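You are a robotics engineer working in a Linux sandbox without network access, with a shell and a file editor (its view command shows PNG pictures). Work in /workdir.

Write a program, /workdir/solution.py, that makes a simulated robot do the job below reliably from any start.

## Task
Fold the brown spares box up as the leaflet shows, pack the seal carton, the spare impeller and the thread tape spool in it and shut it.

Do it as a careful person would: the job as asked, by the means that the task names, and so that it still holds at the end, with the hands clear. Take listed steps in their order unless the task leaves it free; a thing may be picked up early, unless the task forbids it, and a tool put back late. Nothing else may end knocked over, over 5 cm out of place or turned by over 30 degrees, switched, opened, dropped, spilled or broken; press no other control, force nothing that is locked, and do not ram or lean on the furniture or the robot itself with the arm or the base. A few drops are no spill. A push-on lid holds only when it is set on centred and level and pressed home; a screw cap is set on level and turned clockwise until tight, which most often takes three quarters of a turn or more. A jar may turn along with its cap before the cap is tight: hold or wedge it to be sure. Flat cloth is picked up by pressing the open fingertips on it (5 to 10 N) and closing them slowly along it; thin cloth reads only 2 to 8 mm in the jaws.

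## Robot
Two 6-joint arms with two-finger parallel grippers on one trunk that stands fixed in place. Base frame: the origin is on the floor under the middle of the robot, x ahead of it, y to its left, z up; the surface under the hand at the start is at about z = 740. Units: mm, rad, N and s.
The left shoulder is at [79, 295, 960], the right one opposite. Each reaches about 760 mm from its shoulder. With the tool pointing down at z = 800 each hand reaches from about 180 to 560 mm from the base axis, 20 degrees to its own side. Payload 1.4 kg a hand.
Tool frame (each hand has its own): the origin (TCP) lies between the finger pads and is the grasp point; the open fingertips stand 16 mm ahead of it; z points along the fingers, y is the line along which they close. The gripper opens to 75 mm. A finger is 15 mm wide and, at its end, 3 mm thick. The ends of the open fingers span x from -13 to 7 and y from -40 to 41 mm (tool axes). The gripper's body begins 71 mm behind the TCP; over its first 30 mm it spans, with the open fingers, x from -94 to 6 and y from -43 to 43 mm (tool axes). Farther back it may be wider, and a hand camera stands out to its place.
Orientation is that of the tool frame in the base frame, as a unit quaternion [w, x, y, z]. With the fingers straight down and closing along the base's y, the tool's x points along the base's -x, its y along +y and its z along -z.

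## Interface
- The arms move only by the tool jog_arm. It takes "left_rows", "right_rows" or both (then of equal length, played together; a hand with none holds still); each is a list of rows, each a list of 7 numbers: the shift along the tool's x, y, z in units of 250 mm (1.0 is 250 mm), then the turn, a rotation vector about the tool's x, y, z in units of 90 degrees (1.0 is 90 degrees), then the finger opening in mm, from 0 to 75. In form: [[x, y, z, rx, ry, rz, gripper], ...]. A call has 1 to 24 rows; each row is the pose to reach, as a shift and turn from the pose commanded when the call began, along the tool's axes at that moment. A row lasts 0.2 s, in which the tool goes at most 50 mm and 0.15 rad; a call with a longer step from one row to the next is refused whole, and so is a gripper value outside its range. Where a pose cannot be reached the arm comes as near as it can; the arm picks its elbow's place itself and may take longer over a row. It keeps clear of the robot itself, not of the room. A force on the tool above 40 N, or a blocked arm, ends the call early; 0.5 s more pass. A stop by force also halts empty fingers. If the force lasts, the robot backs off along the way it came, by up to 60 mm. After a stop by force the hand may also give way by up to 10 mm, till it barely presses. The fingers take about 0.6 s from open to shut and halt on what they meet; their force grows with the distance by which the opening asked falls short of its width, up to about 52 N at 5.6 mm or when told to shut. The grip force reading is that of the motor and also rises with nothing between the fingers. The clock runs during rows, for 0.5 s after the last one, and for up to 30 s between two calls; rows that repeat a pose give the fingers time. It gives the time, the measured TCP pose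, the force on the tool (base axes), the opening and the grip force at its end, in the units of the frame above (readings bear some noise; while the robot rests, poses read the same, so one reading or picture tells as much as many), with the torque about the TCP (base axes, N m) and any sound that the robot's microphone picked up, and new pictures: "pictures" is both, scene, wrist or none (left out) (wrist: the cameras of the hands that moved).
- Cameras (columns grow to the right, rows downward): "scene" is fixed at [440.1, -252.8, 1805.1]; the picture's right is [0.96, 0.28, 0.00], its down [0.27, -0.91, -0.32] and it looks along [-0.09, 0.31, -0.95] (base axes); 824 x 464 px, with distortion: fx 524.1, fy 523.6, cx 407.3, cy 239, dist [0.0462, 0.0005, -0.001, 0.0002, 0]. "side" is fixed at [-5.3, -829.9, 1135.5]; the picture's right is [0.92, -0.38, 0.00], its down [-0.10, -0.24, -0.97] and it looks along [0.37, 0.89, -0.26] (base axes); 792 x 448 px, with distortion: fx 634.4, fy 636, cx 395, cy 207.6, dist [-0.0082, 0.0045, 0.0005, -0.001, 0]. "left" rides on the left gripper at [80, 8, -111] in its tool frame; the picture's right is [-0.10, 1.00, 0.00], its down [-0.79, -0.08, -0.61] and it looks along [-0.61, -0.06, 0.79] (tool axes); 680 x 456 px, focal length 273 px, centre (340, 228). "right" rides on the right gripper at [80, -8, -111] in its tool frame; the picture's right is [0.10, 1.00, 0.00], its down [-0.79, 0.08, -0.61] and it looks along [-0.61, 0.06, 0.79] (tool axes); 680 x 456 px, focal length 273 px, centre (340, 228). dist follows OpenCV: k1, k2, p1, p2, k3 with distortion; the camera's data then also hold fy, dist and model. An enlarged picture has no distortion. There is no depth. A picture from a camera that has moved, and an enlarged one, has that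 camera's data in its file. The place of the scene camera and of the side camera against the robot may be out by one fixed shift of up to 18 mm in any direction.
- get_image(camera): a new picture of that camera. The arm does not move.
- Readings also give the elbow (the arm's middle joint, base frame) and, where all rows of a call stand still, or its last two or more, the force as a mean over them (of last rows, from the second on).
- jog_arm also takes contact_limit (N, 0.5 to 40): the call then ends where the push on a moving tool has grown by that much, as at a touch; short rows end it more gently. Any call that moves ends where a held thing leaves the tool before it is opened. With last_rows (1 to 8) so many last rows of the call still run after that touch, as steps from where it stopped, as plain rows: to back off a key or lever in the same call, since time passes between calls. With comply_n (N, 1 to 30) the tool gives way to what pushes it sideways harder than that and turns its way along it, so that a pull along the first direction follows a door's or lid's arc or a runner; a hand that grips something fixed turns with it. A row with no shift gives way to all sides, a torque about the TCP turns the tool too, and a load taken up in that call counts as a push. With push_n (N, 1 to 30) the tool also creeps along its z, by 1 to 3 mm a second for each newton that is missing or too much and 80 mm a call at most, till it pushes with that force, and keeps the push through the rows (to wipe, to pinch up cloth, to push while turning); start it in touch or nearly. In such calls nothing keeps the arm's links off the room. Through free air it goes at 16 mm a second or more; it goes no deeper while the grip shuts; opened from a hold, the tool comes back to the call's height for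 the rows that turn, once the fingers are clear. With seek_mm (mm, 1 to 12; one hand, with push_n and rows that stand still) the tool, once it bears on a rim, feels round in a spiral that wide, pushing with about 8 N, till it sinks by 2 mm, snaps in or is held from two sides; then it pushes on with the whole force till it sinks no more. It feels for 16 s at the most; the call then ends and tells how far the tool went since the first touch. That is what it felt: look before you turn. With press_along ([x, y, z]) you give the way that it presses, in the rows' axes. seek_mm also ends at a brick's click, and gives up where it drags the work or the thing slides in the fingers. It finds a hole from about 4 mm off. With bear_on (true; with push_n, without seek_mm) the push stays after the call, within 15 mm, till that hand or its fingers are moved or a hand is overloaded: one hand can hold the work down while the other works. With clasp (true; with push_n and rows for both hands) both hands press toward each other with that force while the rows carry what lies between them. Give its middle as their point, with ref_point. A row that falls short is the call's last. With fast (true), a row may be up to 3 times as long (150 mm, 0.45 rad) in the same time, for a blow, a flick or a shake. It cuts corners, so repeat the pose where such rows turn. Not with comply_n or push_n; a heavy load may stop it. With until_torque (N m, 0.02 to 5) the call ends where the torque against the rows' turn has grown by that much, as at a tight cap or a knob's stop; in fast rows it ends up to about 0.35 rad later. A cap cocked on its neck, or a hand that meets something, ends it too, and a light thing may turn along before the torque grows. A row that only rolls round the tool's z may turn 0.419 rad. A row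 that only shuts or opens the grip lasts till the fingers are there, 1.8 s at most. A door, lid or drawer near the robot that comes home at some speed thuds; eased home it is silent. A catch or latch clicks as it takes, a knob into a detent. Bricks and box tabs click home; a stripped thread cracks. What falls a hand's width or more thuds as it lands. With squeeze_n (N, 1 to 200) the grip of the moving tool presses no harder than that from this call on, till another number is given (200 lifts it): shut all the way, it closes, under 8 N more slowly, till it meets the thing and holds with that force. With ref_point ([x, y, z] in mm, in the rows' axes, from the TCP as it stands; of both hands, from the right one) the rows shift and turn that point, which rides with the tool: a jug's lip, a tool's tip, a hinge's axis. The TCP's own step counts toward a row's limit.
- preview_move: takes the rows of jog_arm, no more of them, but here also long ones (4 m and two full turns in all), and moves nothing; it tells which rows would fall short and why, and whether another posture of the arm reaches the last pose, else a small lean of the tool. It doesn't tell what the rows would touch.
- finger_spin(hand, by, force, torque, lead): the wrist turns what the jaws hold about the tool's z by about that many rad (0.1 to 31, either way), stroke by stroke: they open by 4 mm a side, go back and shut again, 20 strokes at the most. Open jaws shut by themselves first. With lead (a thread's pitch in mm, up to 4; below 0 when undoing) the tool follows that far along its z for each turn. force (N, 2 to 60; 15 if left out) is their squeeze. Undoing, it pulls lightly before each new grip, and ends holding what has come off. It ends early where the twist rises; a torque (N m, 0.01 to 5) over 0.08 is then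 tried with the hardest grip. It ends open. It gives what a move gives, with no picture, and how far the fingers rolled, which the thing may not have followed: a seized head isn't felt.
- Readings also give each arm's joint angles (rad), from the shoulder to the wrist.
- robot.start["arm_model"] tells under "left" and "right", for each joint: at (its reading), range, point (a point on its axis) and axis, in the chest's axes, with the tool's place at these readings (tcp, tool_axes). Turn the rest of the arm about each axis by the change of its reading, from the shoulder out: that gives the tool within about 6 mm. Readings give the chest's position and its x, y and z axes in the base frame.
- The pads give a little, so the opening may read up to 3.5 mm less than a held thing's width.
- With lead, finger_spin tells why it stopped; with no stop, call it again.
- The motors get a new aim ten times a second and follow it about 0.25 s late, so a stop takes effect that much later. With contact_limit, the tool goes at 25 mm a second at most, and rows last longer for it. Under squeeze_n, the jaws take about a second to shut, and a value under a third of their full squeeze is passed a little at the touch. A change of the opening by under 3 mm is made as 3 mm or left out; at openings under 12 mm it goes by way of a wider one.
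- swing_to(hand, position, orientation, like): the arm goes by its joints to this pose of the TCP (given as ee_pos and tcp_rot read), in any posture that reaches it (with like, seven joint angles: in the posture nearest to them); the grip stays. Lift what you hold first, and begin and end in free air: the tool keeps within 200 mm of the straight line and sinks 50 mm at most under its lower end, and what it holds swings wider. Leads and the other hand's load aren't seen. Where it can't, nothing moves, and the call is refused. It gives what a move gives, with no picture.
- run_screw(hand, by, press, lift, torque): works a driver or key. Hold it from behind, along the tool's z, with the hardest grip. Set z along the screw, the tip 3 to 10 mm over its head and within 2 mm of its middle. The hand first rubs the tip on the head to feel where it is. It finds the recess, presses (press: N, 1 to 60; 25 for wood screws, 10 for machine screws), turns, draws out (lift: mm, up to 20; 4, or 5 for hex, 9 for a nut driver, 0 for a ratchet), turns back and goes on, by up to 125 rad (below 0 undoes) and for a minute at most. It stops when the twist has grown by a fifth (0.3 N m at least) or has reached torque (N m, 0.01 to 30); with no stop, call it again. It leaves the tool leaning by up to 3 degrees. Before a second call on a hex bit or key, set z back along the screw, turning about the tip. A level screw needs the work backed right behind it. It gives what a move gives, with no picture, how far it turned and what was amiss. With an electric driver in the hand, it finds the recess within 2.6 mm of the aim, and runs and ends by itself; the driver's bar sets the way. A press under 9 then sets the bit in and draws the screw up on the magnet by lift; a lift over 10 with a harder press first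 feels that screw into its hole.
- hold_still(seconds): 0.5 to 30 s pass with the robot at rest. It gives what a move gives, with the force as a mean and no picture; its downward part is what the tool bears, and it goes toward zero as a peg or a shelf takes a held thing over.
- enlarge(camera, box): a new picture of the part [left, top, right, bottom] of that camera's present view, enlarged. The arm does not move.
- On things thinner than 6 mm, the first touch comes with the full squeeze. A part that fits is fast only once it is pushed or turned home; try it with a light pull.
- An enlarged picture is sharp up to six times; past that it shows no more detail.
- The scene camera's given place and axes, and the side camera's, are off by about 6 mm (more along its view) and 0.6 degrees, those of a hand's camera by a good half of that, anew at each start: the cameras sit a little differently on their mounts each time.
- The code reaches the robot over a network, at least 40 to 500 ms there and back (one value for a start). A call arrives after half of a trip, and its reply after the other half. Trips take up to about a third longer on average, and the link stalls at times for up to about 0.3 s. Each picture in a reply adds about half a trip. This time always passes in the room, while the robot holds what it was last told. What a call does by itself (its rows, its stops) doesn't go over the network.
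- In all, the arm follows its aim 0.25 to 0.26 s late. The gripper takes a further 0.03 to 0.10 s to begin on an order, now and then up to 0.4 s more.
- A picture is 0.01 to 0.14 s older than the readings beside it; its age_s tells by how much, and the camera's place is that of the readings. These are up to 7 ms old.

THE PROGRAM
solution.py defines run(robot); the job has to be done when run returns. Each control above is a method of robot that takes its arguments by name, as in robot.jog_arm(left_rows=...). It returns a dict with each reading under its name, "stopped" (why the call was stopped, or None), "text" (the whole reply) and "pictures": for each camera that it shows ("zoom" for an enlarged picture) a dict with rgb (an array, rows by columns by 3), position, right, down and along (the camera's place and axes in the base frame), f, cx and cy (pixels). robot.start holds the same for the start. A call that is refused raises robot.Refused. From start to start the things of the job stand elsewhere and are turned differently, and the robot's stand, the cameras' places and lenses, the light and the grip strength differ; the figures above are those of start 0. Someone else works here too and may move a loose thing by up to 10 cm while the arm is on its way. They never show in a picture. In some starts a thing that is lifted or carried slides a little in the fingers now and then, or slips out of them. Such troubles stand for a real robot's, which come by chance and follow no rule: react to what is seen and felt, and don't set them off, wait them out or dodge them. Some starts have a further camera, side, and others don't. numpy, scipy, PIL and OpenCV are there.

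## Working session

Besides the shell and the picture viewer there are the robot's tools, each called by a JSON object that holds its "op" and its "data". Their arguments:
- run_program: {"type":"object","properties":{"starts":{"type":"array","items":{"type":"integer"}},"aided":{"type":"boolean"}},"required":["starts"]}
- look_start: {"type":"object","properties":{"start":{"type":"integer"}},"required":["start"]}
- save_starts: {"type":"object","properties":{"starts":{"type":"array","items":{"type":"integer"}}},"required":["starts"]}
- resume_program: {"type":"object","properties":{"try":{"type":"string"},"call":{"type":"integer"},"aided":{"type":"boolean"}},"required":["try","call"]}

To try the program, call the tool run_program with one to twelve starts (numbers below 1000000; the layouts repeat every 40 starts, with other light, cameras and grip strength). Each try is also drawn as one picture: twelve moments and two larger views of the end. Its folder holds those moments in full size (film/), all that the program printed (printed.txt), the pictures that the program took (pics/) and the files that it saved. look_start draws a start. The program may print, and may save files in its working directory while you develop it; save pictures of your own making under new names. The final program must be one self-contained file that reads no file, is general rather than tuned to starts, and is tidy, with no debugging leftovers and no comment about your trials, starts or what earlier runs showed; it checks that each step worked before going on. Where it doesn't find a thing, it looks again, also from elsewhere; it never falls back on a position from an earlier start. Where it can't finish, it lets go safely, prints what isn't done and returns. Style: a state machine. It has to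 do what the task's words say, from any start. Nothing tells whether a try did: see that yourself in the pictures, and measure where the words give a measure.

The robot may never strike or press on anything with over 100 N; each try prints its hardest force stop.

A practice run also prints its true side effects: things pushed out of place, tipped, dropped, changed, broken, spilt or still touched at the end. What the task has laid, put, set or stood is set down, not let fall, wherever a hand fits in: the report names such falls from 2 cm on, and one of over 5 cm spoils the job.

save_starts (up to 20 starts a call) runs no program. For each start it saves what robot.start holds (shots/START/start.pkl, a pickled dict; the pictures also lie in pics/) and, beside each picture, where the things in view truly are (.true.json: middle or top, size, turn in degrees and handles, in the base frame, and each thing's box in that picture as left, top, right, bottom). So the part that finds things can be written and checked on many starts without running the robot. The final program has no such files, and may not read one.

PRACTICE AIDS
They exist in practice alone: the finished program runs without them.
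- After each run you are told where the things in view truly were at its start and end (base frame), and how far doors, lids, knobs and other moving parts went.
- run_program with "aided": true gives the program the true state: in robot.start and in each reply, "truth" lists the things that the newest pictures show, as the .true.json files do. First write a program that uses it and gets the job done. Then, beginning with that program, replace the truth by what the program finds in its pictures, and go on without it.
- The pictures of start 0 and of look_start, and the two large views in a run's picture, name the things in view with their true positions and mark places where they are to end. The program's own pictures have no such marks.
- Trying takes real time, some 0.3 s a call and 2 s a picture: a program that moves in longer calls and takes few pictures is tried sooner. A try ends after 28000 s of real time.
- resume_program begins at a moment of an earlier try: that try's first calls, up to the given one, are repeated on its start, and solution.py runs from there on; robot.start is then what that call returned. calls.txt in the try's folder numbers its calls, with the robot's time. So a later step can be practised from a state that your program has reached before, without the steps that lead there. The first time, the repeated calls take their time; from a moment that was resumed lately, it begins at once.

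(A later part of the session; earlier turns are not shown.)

View /workdir/m.png

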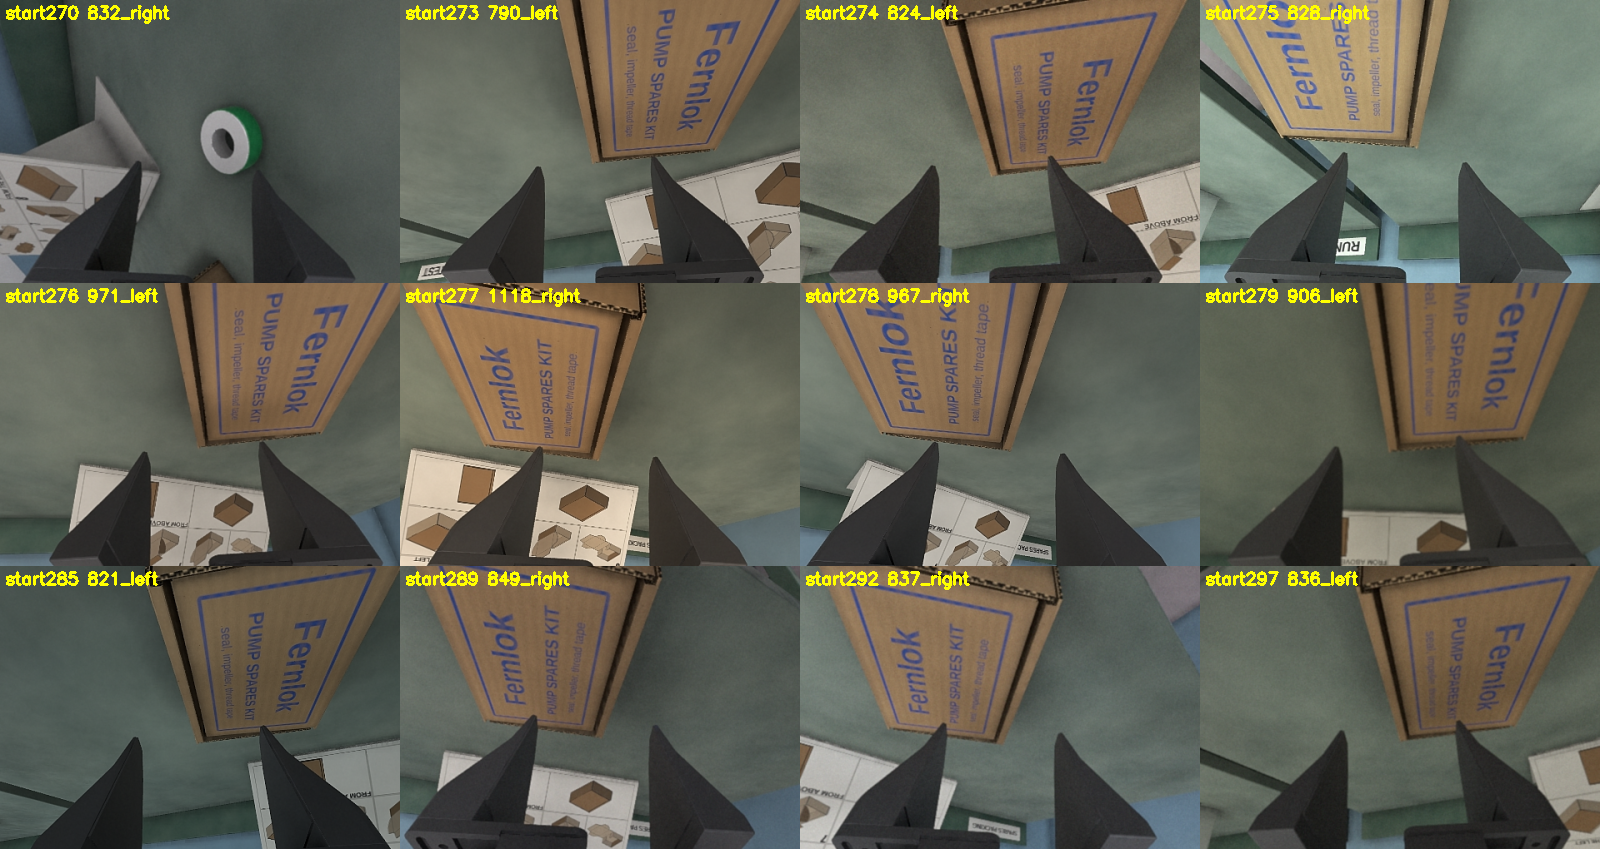

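```bash
cd /workdir && ls && cat build.py && wc -l core.py sv.py job.py
```

```text
__pycache__
a.log
b.log
bel.py
boxm.py
build.py
cal1.py
cal2.py
cal3.py
cand_100.py
cand_103.py
core.py
core_12.py
core_13.py
core_14.py
core_15.py
core_16.py
core_17.py
core_18.py
core_19.py
core_20.py
core_21.py
core_22.py
core_v1.py
core_v2.py
crop.py
cs.py
d1.txt
d2.txt
d3.txt
dev.py
drops.py
dry.py
dry20.txt
dry_out.txt
e1.py
e19.py
e2.py
e20.py
e21.py
e22.py
e23.py
e24.py
e25.py
e26.py
e27.py
e28.py
e29.py
e3.py
e30.py
e31.py
e32.py
e33.py
e4.py
ed.py
ends.py
exp_ears.py
exp_pinch.py
fallback_095.py
final.py
final_old.py
fold.py
fr.py
geo.py
gp.py
jd.py
job.py
job_12.py
job_13.py
job_14.py
job_15.py
job_16.py
job_17.py
job_18.py
job_19.py
job_20.py
job_21.py
job_22.py
job_23.py
job_v1.py
job_v2.py
job_v3.py
kin.py
last.py
leaf.py
lib0.py
lib1.py
lib2.py
lint.py
m.png
m1.png
mm.py
mont.py
p1.py
p2.py
p3.py
p4.py
p5.py
p6.py
p7.py
p8.py
p9.py
pc.py
pics
pk.py
pst.py
pst2.py
reach.py
rect.py
relook.py
runs
scan.py
scan2.py
scan3.py
shots
solution.py
start0
state
stub.py
summ.py
sv.py
sv_15.py
sv_16.py
sv_17.py
sv_18.py
sv_19.py
sv_20.py
sv_21.py
sv_v2.py
sv_v3.py
t1.py
t10.py
t11.py
t12.py
t13.py
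t14.py
t15.py
t16.py
t17.py
t18.py
t19.py
t2.py
t20.py
t208.py
t21.py
t22.py
t23.py
t23b.py
t24.py
t3.py
t4.py
t5.py
t6.py
t7.py
t8.py
t9.py
t_b.py
t_b2.py
t_cal.py
t_cart.py
t_clr.py
t_ekf.py
t_fold.py
t_fold2.py
t_fold3.py
t_fold4.py
t_fold5.py
t_fold6.py
t_g.py
t_hold.py
t_look.py
t_low.py
t_m.py
t_m2.py
t_meet.py
t_meet2.py
t_meet3.py
t_meet4.py
t_parts.py
t_pick.py
t_r.py
t_s.py
t_slip.py
t_x.py
tips.py
top.py
top2.py
vis.py
wrap.py
"""python build.py -> final.py (one file); python build.py s also copies it to solution.py"""
import re,sys,ast,shutil
HEAD='''"""Folds the spares box, packs the three parts in it and shuts it.

The arms are soft and their readings are off, so a Kalman filter keeps track of the joints' offsets, the cameras'
mounts, the box's place and its creases from the card's outline in the pictures. For each step a planner picks a
hand, a grasp and a place for the box. A state machine takes the leaflet's steps one by one and checks each of them.
The wings and the flap are creased while the lid still lies flat; they go in when it is shut.
"""
import re
from collections import Counter
from contextlib import suppress
from enum import Enum
from itertools import compress, islice, product

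import cv2
import numpy as np
from scipy.ndimage import distance_transform_edt, map_coordinates
from scipy.sparse import csr_matrix
from scipy.sparse.csgraph import dijkstra
from scipy.spatial import cKDTree
from scipy.spatial.transform import Rotation
'''
def body(fn):
    L=open(fn).read().split('\n'); i=max(k for k,l in enumerate(L) if l.startswith(('import ','from ')))
    return '\n'.join(L[i+1:]).strip('\n')
s=HEAD+'\n'+'\n\n\n'.join(body(f) for f in('core.py','sv.py','job.py'))+'\n'
s=s.replace("    def note(self, *args, **options):\n        pass\n\n","")
s='\n'.join(l for l in s.split('\n') if not re.match(r'\s*(self\.note\(|self\.label \+?= |view\.fit = )',l) and not l.endswith('# dev'))
assert 'note(' not in s.replace('note_failure(','') and '.label' not in s
from wrap import wrap; s=wrap(s); open('final.py','w').write(s); print(len(s.split('\n')),'lines')
if 's' in sys.argv: shutil.copy('final.py','solution.py')
   905 core.py
   340 sv.py
  1589 job.py
  2834 total
```

```bash
cd /workdir && cat job.py | sed -n 1,420p
```

```text
from collections import Counter
from enum import Enum
from itertools import compress, islice, product
from scipy.ndimage import distance_transform_edt
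from scipy.sparse import csr_matrix
from scipy.sparse.csgraph import dijkstra
from core import *
from sv import *

# ---------------------------------------------------------------- ways of laying a hand on the box
# A pose is the place of the fingertips and the tool's axes, in the box frame.

FLAT_WIDTH = {'L': 54.7, 'R': 54.7, 'F': 55, 'I': 52.6}
LID = 'LW', 'RW', 'flap', 'lid'


def sin(angle):
    return np.sin(rad(angle))


def cos(angle):
    return np.cos(rad(angle))


def heading(angle):
    return np.array([cos(angle), sin(angle), 0])


def ray(angle):
    return np.array([cos(angle), sin(angle)])


def between(a, b, step):
    """Values from after a up to b, no more than step apart."""
    return np.linspace(a, b, int(abs(b - a) / step) + 2)[1:]


def filled_in(path, count):
    """So many rows from each row of a table to the next."""
    return [row for a, b in zip(path, path[1:]) for row in np.linspace(a, b, count + 1)[1:]]


def springs_back_to(angle):
    """Where a crease comes to rest after it was held at this angle."""
    return 0.635 * angle - 6


def gap_between(moving, fixed, shifts):
    """How far a convex shape in the plane stays from another one at each of its shifts; less than 0 where they overlap."""
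    normals = ray(np.arange(0, 360, 15))
    return (shifts @ normals + (moving @ normals).min(0) - (fixed @ normals).max(0)).max(1)


class Way:
    """One way to do a step: its cost, its telling poses with their finger openings, and the panels it touches."""

    cost, hands, touches = 0, HANDS, ()
    grade = 0       # a way of a higher grade is less sure, and is taken only if no place near by allows a lower one
    rests = both_halves([(62, -50), (62, 50)])      # points that need the bench under them
    held = None     # how many of the poses are taken while the other hand holds the box
    still = None    # how many of the poses are taken before the box goes along with the hand
    outcomes = ()   # crease angles that it may leave behind when it goes wrong
    raised = [(0, 0, 1e4)]      # points of the panels that it moves toward the holding arm
    sweeps = np.zeros((0, 3))   # points that the panels pass on their way up
    reserved = {}               # for a hand, a tree of the room on the bench that the box has to leave it

    def keys(self):
        raise NotImplementedError


class Across(Way):
    """The jaws across the crease of a panel that lies flat: x runs outward from the crease, w up."""

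    SCOOP = -25     # the tilt with which the outer finger gets under a lifted edge

    def __init__(self, name, side, lean, along=0):
        _, point, out, _ = PANELS[name]
        self.name, self.width, self.out = name, FLAT_WIDTH[name], np.array([*out, 0.])
        self.axis = np.cross(self.out, Z)
        self.origin = np.array([*point, 6 * abs(sin(lean))]) + along * self.axis
        self.R = upright(side * self.axis, lean)
        self.outer = np.sign(self.R[:, 1] @ self.out)
        self.cost, self.touches, self.grade = 0.3 * abs(lean), (name,), int(abs(lean) > 20) + int(abs(lean) > 30)
        self.rests = Way.rests + [(self.origin + x * self.out + s * self.axis)[:2] for x in (0, self.width + 8) for s in (-40, 40)]
        self.outcomes = [{name: angle} for angle in (0, 20, 42, 65, 88)]
        self.label = (name, side, lean, along)

    def pose(self, x, w, tilt, y=0):
        """The point that lies y outward of the middle between the tips is at (x, w); the hand tilts inward."""
        R = turn(self.axis, rad(tilt)) @ self.R
        return self.origin + x * self.out + w * Z - y * self.outer * R[:, 1], R

    def polar(self, radius, angle):
        """The shut fingers lie along the panel."""
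        return self.pose(radius * cos(angle), CARD / 2 + radius * sin(angle), angle - 90)

    def scoop_keys(self):
        return [(self.pose(self.width + 14, 40, self.SCOOP, 16), 32), (self.pose(self.width - 8, 6, self.SCOOP, 16), 32)]


class Pinch(Across):
    """The inner finger holds the crease down while the outer one takes the edge up."""

    TILT = 44

    def keys(self):
        return [(self.pose(20, 30, -4), 75), (self.pose(20, 0, -4), 75), (self.pose(0, 3, Pinch.TILT, -26), 52),
                (self.pose(5, 45, 5, -37), 75)]


class Swing(Across):
    """The fingers take the lifted edge by its faces and turn it past upright."""

    FULL, PART = 149, 104

    def __init__(self, name, side, lean, top):
        super().__init__(name, side, lean)
        self.top, self.cost = top, self.cost + 22 * (top == self.PART)
        self.label += (top,)

    def viewing(self):
        return self.pose(-25, 85, 15)

    def keys(self):
        return [*self.scoop_keys(), *[(self.polar(self.width - 14, angle), 3) for angle in between(90, self.top, 35)],
                (self.polar(self.width + 15, 80), 40), (self.viewing(), 75)]


class Stand(Swing):
    """A pinch and then a swing."""

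    def keys(self):
        return Pinch.keys(self) + super().keys()


class Grasp(Way):
    """The fingers take a standing side, ear or wing by its faces from above."""

    GAP = 36

    def __init__(self, name, angles, flip, lean):
        self.name, self.angles, self.touches, self.cost = name, angles, (name, name[0]), 0.3 * abs(lean)
        up = np.array([1. if name[0] == 'R' else -1., 0, 0])
        u, v = {'': (123, 0), 'B': (123, 103), 'F': (123, -103), 'W': (108, 196)}[name[1:]]
        self.point = np.array([up[0] * u, v, CARD / 2])
        self.R = turn(Z, rad(lean)) @ np.array([flip * Y, np.cross(-up, flip * Y), -up]).T
        self.outcomes = [{name: angle} for angle in (-10, 20, 55, 87)]
        self.label = (name, flip, lean)

    def pose(self, back=0, **angles):
        R, t = panel_poses({**self.angles, **angles})[self.name]
        return R @ (self.point - back * self.R[:, 2]) + t, R @ self.R

    def keys(self):
        return [(self.pose(40), self.GAP), (self.pose(), self.GAP)]


class Handle(Grasp):
    """A side by which the box is slid. The shutting jaws may bring it up a little, but never leave it leaning inward."""

    def __init__(self, name, angles, flip, lean, rise):
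        super().__init__(name, {**angles, name: min(angles[name] + rise, 87)}, flip, lean)
        self.rise = max(self.angles[name] - angles[name], 0)
        self.GAP, self.cost = 36 + 1.2 * self.rise, self.cost + self.rise


def handles(names, angles):
    return [Handle(name, angles, flip, lean, rise) for name in names for flip in (1, -1) for lean in (-30, -15, 0, 15, 30, 45, -45)
            for rise in ((0, 11, 22) if angles[name] < 72 else (0,))]


class EarTurn(Grasp):
    """The jaws come down already turned a little; shutting them brings the ear there."""

    SIDE, FIRST, TOP = 87, 22, 148

    def __init__(self, name, angles, flip, lean):
        super().__init__(name, angles, flip, lean)
        outward = np.sign(self.point[1]) * Y
        if self.R[:, 0] @ outward > 0:      # the fingers' slanted edges face the side and may not come down on it
            self.point, self.hands = self.point + 6 * outward, HANDS * bool(self.R[:, 2] @ outward < .01)

    def at(self, angle, back=0):
        return self.pose(back, **{self.name[0]: self.SIDE, self.name: angle})

    def start(self):
        return min(self.angles[self.name] + self.FIRST, max(self.angles[self.name], 45))

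    def first(self, back=0):
        return self.pose(back, **{self.name: self.start()})

    def keys(self):
        turning = [(self.at(angle), 3) for angle in (60, 90, 120, self.TOP)]
        return [(self.first(40), 62), (self.first(), 62), *turning, (self.at(80, 40), 24)]


class Fold(Grasp):
    """The fingers take a wing or the flap of the raised lid by its faces and turn it about its crease."""

    POINTS = {'LW': (-113, 204), 'RW': (113, 204), 'flap': (0, 272)}

    def __init__(self, name, angles, flip, lean):
        out, is_flap = np.array([*PANELS[name][2], 0.]), name == 'flap'
        along = flip * np.cross(Z, out)
        self.name, self.angles, self.cost = name, angles, 0.15 * abs(lean)
        self.point = np.array([*self.POINTS[name], CARD / 2])
        self.R = turn(Z, rad(flip * lean)) @ np.array([along, np.cross(-out, along), -out]).T
        self.ahead, self.top, self.dip = (8, 124, 18) if is_flap else (35, 149, 0)
        self.touches = LID[:4 if is_flap else 3 if angles['flap'] < 15 else 2]
        self.outcomes = [{name: angle} for angle in (0, 20, 42, 65, 88)]
        self.label = (name, flip, lean)

    def start(self):
        return min(self.angles[self.name] + self.ahead, max(self.angles[self.name], 60))

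    def at(self, angle, back=0):
        """The lid dips while the flap goes over, or the hand would have to lie level."""
        return self.pose(back, **{self.name: angle, 'B': self.angles['B'] - np.interp(angle, [75, self.top], [0, self.dip])})

    def keys(self):
        turning = [(self.at(angle), 3) for angle in between(self.start(), self.top, 35)]
        return [(self.at(self.start(), 60), 75), (self.at(self.start()), 75), *turning, (self.at(springs_back_to(self.top), 60), 75)]


class WallGrasp(Way):
    """The fingers take the finished front wall by its faces."""

    GAP, touches = 36, ('F', 'T', 'I', 'LF', 'RF')

    def __init__(self, u, flip, lean):
        self.tip, self.R, self.cost = np.array([u, -63, 38.]), upright(flip * X, lean), 0.2 * abs(lean)
        self.label = ('wall', u, flip, lean)

    def pose(self, back=0):
        return self.tip - back * self.R[:, 2], self.R

    def keys(self):
        return [(self.pose(45), self.GAP), (self.pose(), self.GAP)]


class Tip(WallGrasp):
    """The box is tipped over onto its back wall, which lies on the bench and so comes to stand against the ears."""

    TOP, REST, still = 89, 40, 2
    rests = Way.rests + both_halves([(62, 125)])
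    outcomes = [dict(base=base, B=wall) for base, wall in ((0, 0), (0, 20), (0, REST), (35, 35), (55, 55), (75, 75))]
    sweeps = np.vstack([[(u, 66.5 - 141 * cos(a), 141 * sin(a)) for u in (-90, 0, 90) for a in range(23, 114, 15)],
                        *[outline_of(panel_points({'B': a}, LID), 60) for a in (17, 34, 50)]])

    def __init__(self, u, flip, lean, start):
        super().__init__(u, flip, lean)
        self.tip, self.start = self.tip - 8 * Z, start

    def at(self, angle, back=0):
        R, t = panel_poses({'base': angle})['base']
        return R @ (self.tip - back * self.R[:, 2]) + t, R @ self.R

    def pose(self, back=0):
        return self.at(self.start, back)

    def keys(self):
        return super().keys() + [(self.at(angle), 10) for angle in np.linspace(0, self.TOP, 4)] + [(self.at(0, 60), 75)]


def wall_grasps(kind=WallGrasp, *more):
    return [kind(flip * u, flip, lean, *more) for flip in (1, -1) for u in (0, 45) for lean in (-15, 0, 18, 33, 44)]


class Shut(Way):
    """The jaws straddle the lid's far crease. The rear finger pushes the lid over, the front one bends the flap inward."""

    # the angles of the back wall and of the lid, the hand's tilt toward the front, the opening
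    RAISE = np.array([(88, 0, -35, 75), (90, 12, -40, 75)])
    CLOSE = np.array([(90, 12, -40, 75), (90, 12, -40, 56), (90, 12, -31, 46), (90, 12, -21, 34), (90, 13, -19, 32), (90, 44, 12, 32),
                      (89, 74, 40, 32), (90, 74, 25, 44), (90, 76, 5, 58), (90, 93, 0, 60)], float)
    REACH, touches, held = 31, ('lid', 'flap', 'LW', 'RW', 'F', 'T', 'I', 'LF', 'RF'), 4
    SHUT = dict(B=88, lid=94, flap=86)
    outcomes = [dict(B=wall, lid=lid, flap=72) for wall, lid in ((22, 0), (50, 0), (55, 20), (60, 45), (84, 62), (87, 80))] + [SHUT]

    def __init__(self, angles, side, lean, u):
        self.start, self.u, self.cost = (angles['B'], angles['lid'], -35, 75), u, 0.3 * abs(lean) + 0.1 * abs(u)
        self.R, self.lower = upright(side * X, lean), 6 * abs(sin(lean))
        self.rear = np.sign(self.R[1, 1])
        self.raised = panel_points({**angles, 'B': 90, 'lid': 12}, self.touches[:4])
        slack = np.clip(.85 * angles['lid'] - 3, 0, 42) * np.array([-1, 1, 0, 0])       # a lid that is bent already keeps the wall back
        self.RAISE, self.CLOSE = self.RAISE + slack, self.CLOSE + slack * (np.arange(len(self.CLOSE)) < 5)[:, None]
        self.CLOSE[5, 1:3] += np.clip(angles['lid'] - 26, 0, 22)
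        self.label = ('shut', side, lean, u)

    def at(self, wall, lid, tilt, gap, back=0):
        R, t = panel_poses({'B': wall, 'lid': lid})['lid']
        tool, slope = turn(X, rad(tilt)) @ self.R, turn(X, rad(max(wall + lid, 90 + tilt)))
        crease, up = R @ [self.u, 244.5, CARD / 2] + t, turn(X, rad(tilt))[:, 2]
        rear_tip = crease - slope @ [0, self.REACH, CARD / 2] + (self.lower + back) * up
        return rear_tip - self.rear * gap / 2 * tool[:, 1], tool

    def push(self, wall, lid, tilt, gap):
        """The force that turns the lid, and that which keeps the jaws from riding up over the crease."""
        return 1.2 * turn(X, rad(wall + lid))[:, 2] - np.interp(gap, [34, 46], [2.5, 0]) * turn(X, rad(tilt))[:, 2]

    def keys(self):
        return [(self.at(*self.start, 70), 75), *[(self.at(*k), k[3]) for k in (self.start, *self.CLOSE[[0, 4, 5, 6, 9]])],
                (self.at(*self.CLOSE[-1], 60), 75)]


class PressShut(Shut):
    """The flap is in; the lid only has to go down."""

    def keys(self):
        return [(self.at(*self.CLOSE[-2], 50), 75), (self.at(*self.CLOSE[-1]), 60)]


class Hold(Way):
    """Both fingertips press the blank on the bench, somewhere along its middle line."""

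    GAP = 70

    def __init__(self, v, direction, lean):
        self.tip = np.array([0, v, CARD + 6 * abs(sin(lean))])
        self.R, self.cost = upright(heading(direction), lean), 0.15 * abs(lean)
        self.rests = Way.rests + [(self.tip + y * self.R[:, 1])[:2] for y in (-45, 45)]
        self.label = ('hold', v, direction, lean)

    def pose(self, up=0):
        return self.tip + up * Z, self.R

    def keys(self):
        return [(self.pose(30), self.GAP), (self.pose(), self.GAP)]


def holds(*spots):
    return [Hold(v, direction, lean) for v in spots for direction in range(0, 360, 30) for lean in (-15, 0, 20, 36)]


class Roll(Across):
    """The front wall: it is raised by its inner wall, its top crease is broken, and its inner wall is rolled over."""

    # the wall's angle, that of both top creases together, the push inward and downward
    RISE = np.array([(0, 65, 0, 0), (15, 58, 5, 1), (35, 45, 5, 2.5), (60, 30, 4, 3), (86, 15, 2.5, 4)])
    # the outer fingertip's height, the hand's tilt, the opening, the push inward and downward
    TUCK = np.array([(48, -40, 75, 3.5, 0), (48, -40, 50, 3, .5), (47, -20, 48, 2, 2), (43, 0, 46, 1, 3), (29, 0, 40, 0, 3.5), (9, 0, 36, 0, 3)])
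    RAISED, FLAT, LOW, TOP, AGAIN = 48, 10, 22, 100, (85, 37)      # angles of the wall and of its top while the top crease is broken
    LOCKED = dict(F=89.6, T=81, I=98.4)

    def __init__(self, side, lean):
        super().__init__('F', side, lean)
        self.inner = Across('I', side, lean)
        self.touches = 'F', 'T', 'I', 'LF', 'RF'
        self.outcomes = [dict(zip('FTI', angles)) for angles in (
            (0, 0, 20), (25, 2, 22), (50, 2, 22), (22, 52, 20), (18, 75, 32), (50, 55, 25), (55, 60, 55))] + [self.LOCKED]

    def by_inner_wall(self, wall, bend, radius):
        """The jaws hold the inner wall, their tips so far from its crease."""
        tips = 55 * ray(wall) + 6.9 * ray(wall + min(bend / 2, 10)) + radius * ray(wall + bend) + [0, 1.5]
        return self.pose(*tips, wall + bend - 90)

    def deep(self, wall, top, back=0):
        """The jaws hold the inner wall and the wall's top as one; their tips lie just short of the top crease."""
        return self.pose(*(55 * ray(wall) + (back + 1) * ray(wall + top) + [0, 1.5]), wall + top - 90)

    def behind(self, wall, off=0, back=0):
        """The jaws are wide open, the outer finger lies behind the wall's top."""
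        tilt = np.interp(wall, [40, 80], [-25, self.TUCK[0, 1]])
        top = 55.5 * ray(wall) + 1.5 * ray(wall - 90) + [off, 1.5]
        tip = top - np.interp(wall, [25, 60], [6, 9]) * ray(max(wall, 90 + tilt)) + back * ray(90 + tilt)
        return self.pose(*tip, tilt, 37.5)

    def astride(self, height, tilt, gap):
        """The outer finger keeps the wall upright, the inner one bears on the inner wall."""
        return self.pose(2.5 + tilt / 40, height, tilt, gap / 2)

    def keys(self):
        return [*self.inner.scoop_keys(), (self.by_inner_wall(*self.RISE[-1, :2], 38), 3),
                (self.deep(self.RAISED, self.FLAT, 80), 75), (self.deep(self.LOW, self.TOP), 3), (self.deep(*self.AGAIN), 3),
                (self.behind(30, 10, 60), 75), (self.behind(30), 75),
                *[(self.astride(*k[:3]), k[2]) for k in self.TUCK[[0, 3]]], *[(self.astride(w, 0, 40), 40) for w in (7, 80)]]


class Take:
    """The jaws round a part; the direction of the hand's camera is in the part's frame."""

    def __init__(self, direction, lean):
        self.direction, self.lean = direction, lean
        self.tip = 6 * abs(sin(lean)) * Z - 8 * sin(lean) * heading(direction)      # their low corners by the part's middle
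        self.R = upright(heading(direction), lean)

    def pose(self, place, up=0):
        return turn(Z, place[2]) @ self.tip + [*place[:2], BENCH + up], turn(Z, place[2]) @ self.R


class Put(Way):
    """A part is lowered where it and the fingers have the most room, and is then edged over the floor toward its slot."""

    WALLS = np.array([(-85, -58), (85, 63)])
    SHIFTS = np.mgrid[-10:11:2, -24:25:2].reshape(2, -1).T
    LEANS, ABOVE, LOWEST = (0, 15, 24), 73, -1
    touches = ('L', 'R', 'F', 'T', 'I', 'LF', 'RF', 'LB', 'RB')

    def __init__(self, part, direction, lean, reserved, others):
        self.take, self.gap = Take(direction, lean), part.width + 8
        self.hands, self.reserved = list(reserved), reserved
        shut, spots = self.fingers(part.width, 61), part.slot + self.SHIFTS
        final = np.clip(part.slot, self.WALLS[0] - shut.min((0, 1)), self.WALLS[1] - shut.max((0, 1)))
        moving = np.vstack([*self.fingers(self.gap - 4, 61), part.body[:, :2]])
        to_walls = np.minimum(spots + moving.min(0) - self.WALLS[0], self.WALLS[1] - spots - moving.max(0)).min(1)
        to_parts = np.min([to_walls] + [gap_between(shape, fixed, spots) for fixed in others
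                                        for shape in (*self.fingers(self.gap, 24), part.body[:, :2])], 0)
        costs = 3 * (8 - to_walls).clip(0) + 2 * (6 - to_parts).clip(0) + 99 * (to_walls < 5)
        costs += .1 * np.abs(spots - final).sum(1)
        best = np.argmin(costs)
        self.spot, self.final = np.array([*spots[best], 0]), np.array([*final, 0])
        self.lands = self.final     # where the part comes to lie
        self.cost = costs[best] + np.abs(final - part.slot) @ [1.2, .7] + .1 * abs(lean)
        self.grade = min(int(self.cost / 20), 2)
        self.fits = to_walls[best] >= 5 and abs(final[0] - part.slot[0]) < 2 and abs(final[1] - part.slot[1]) < 14
        self.label = (part.name, direction, lean, self.spot[:2], self.final[:2], round(to_walls[best], 1), round(to_parts[best], 1))

    def fingers(self, gap, height):
        """Each finger up to a height, as seen from above."""
        finger = (hand_points(gap)[:4 * len(FINGER)] - TIP * Z).reshape(2, -1, 3) @ self.take.R.T + self.take.tip + CARD * Z
```

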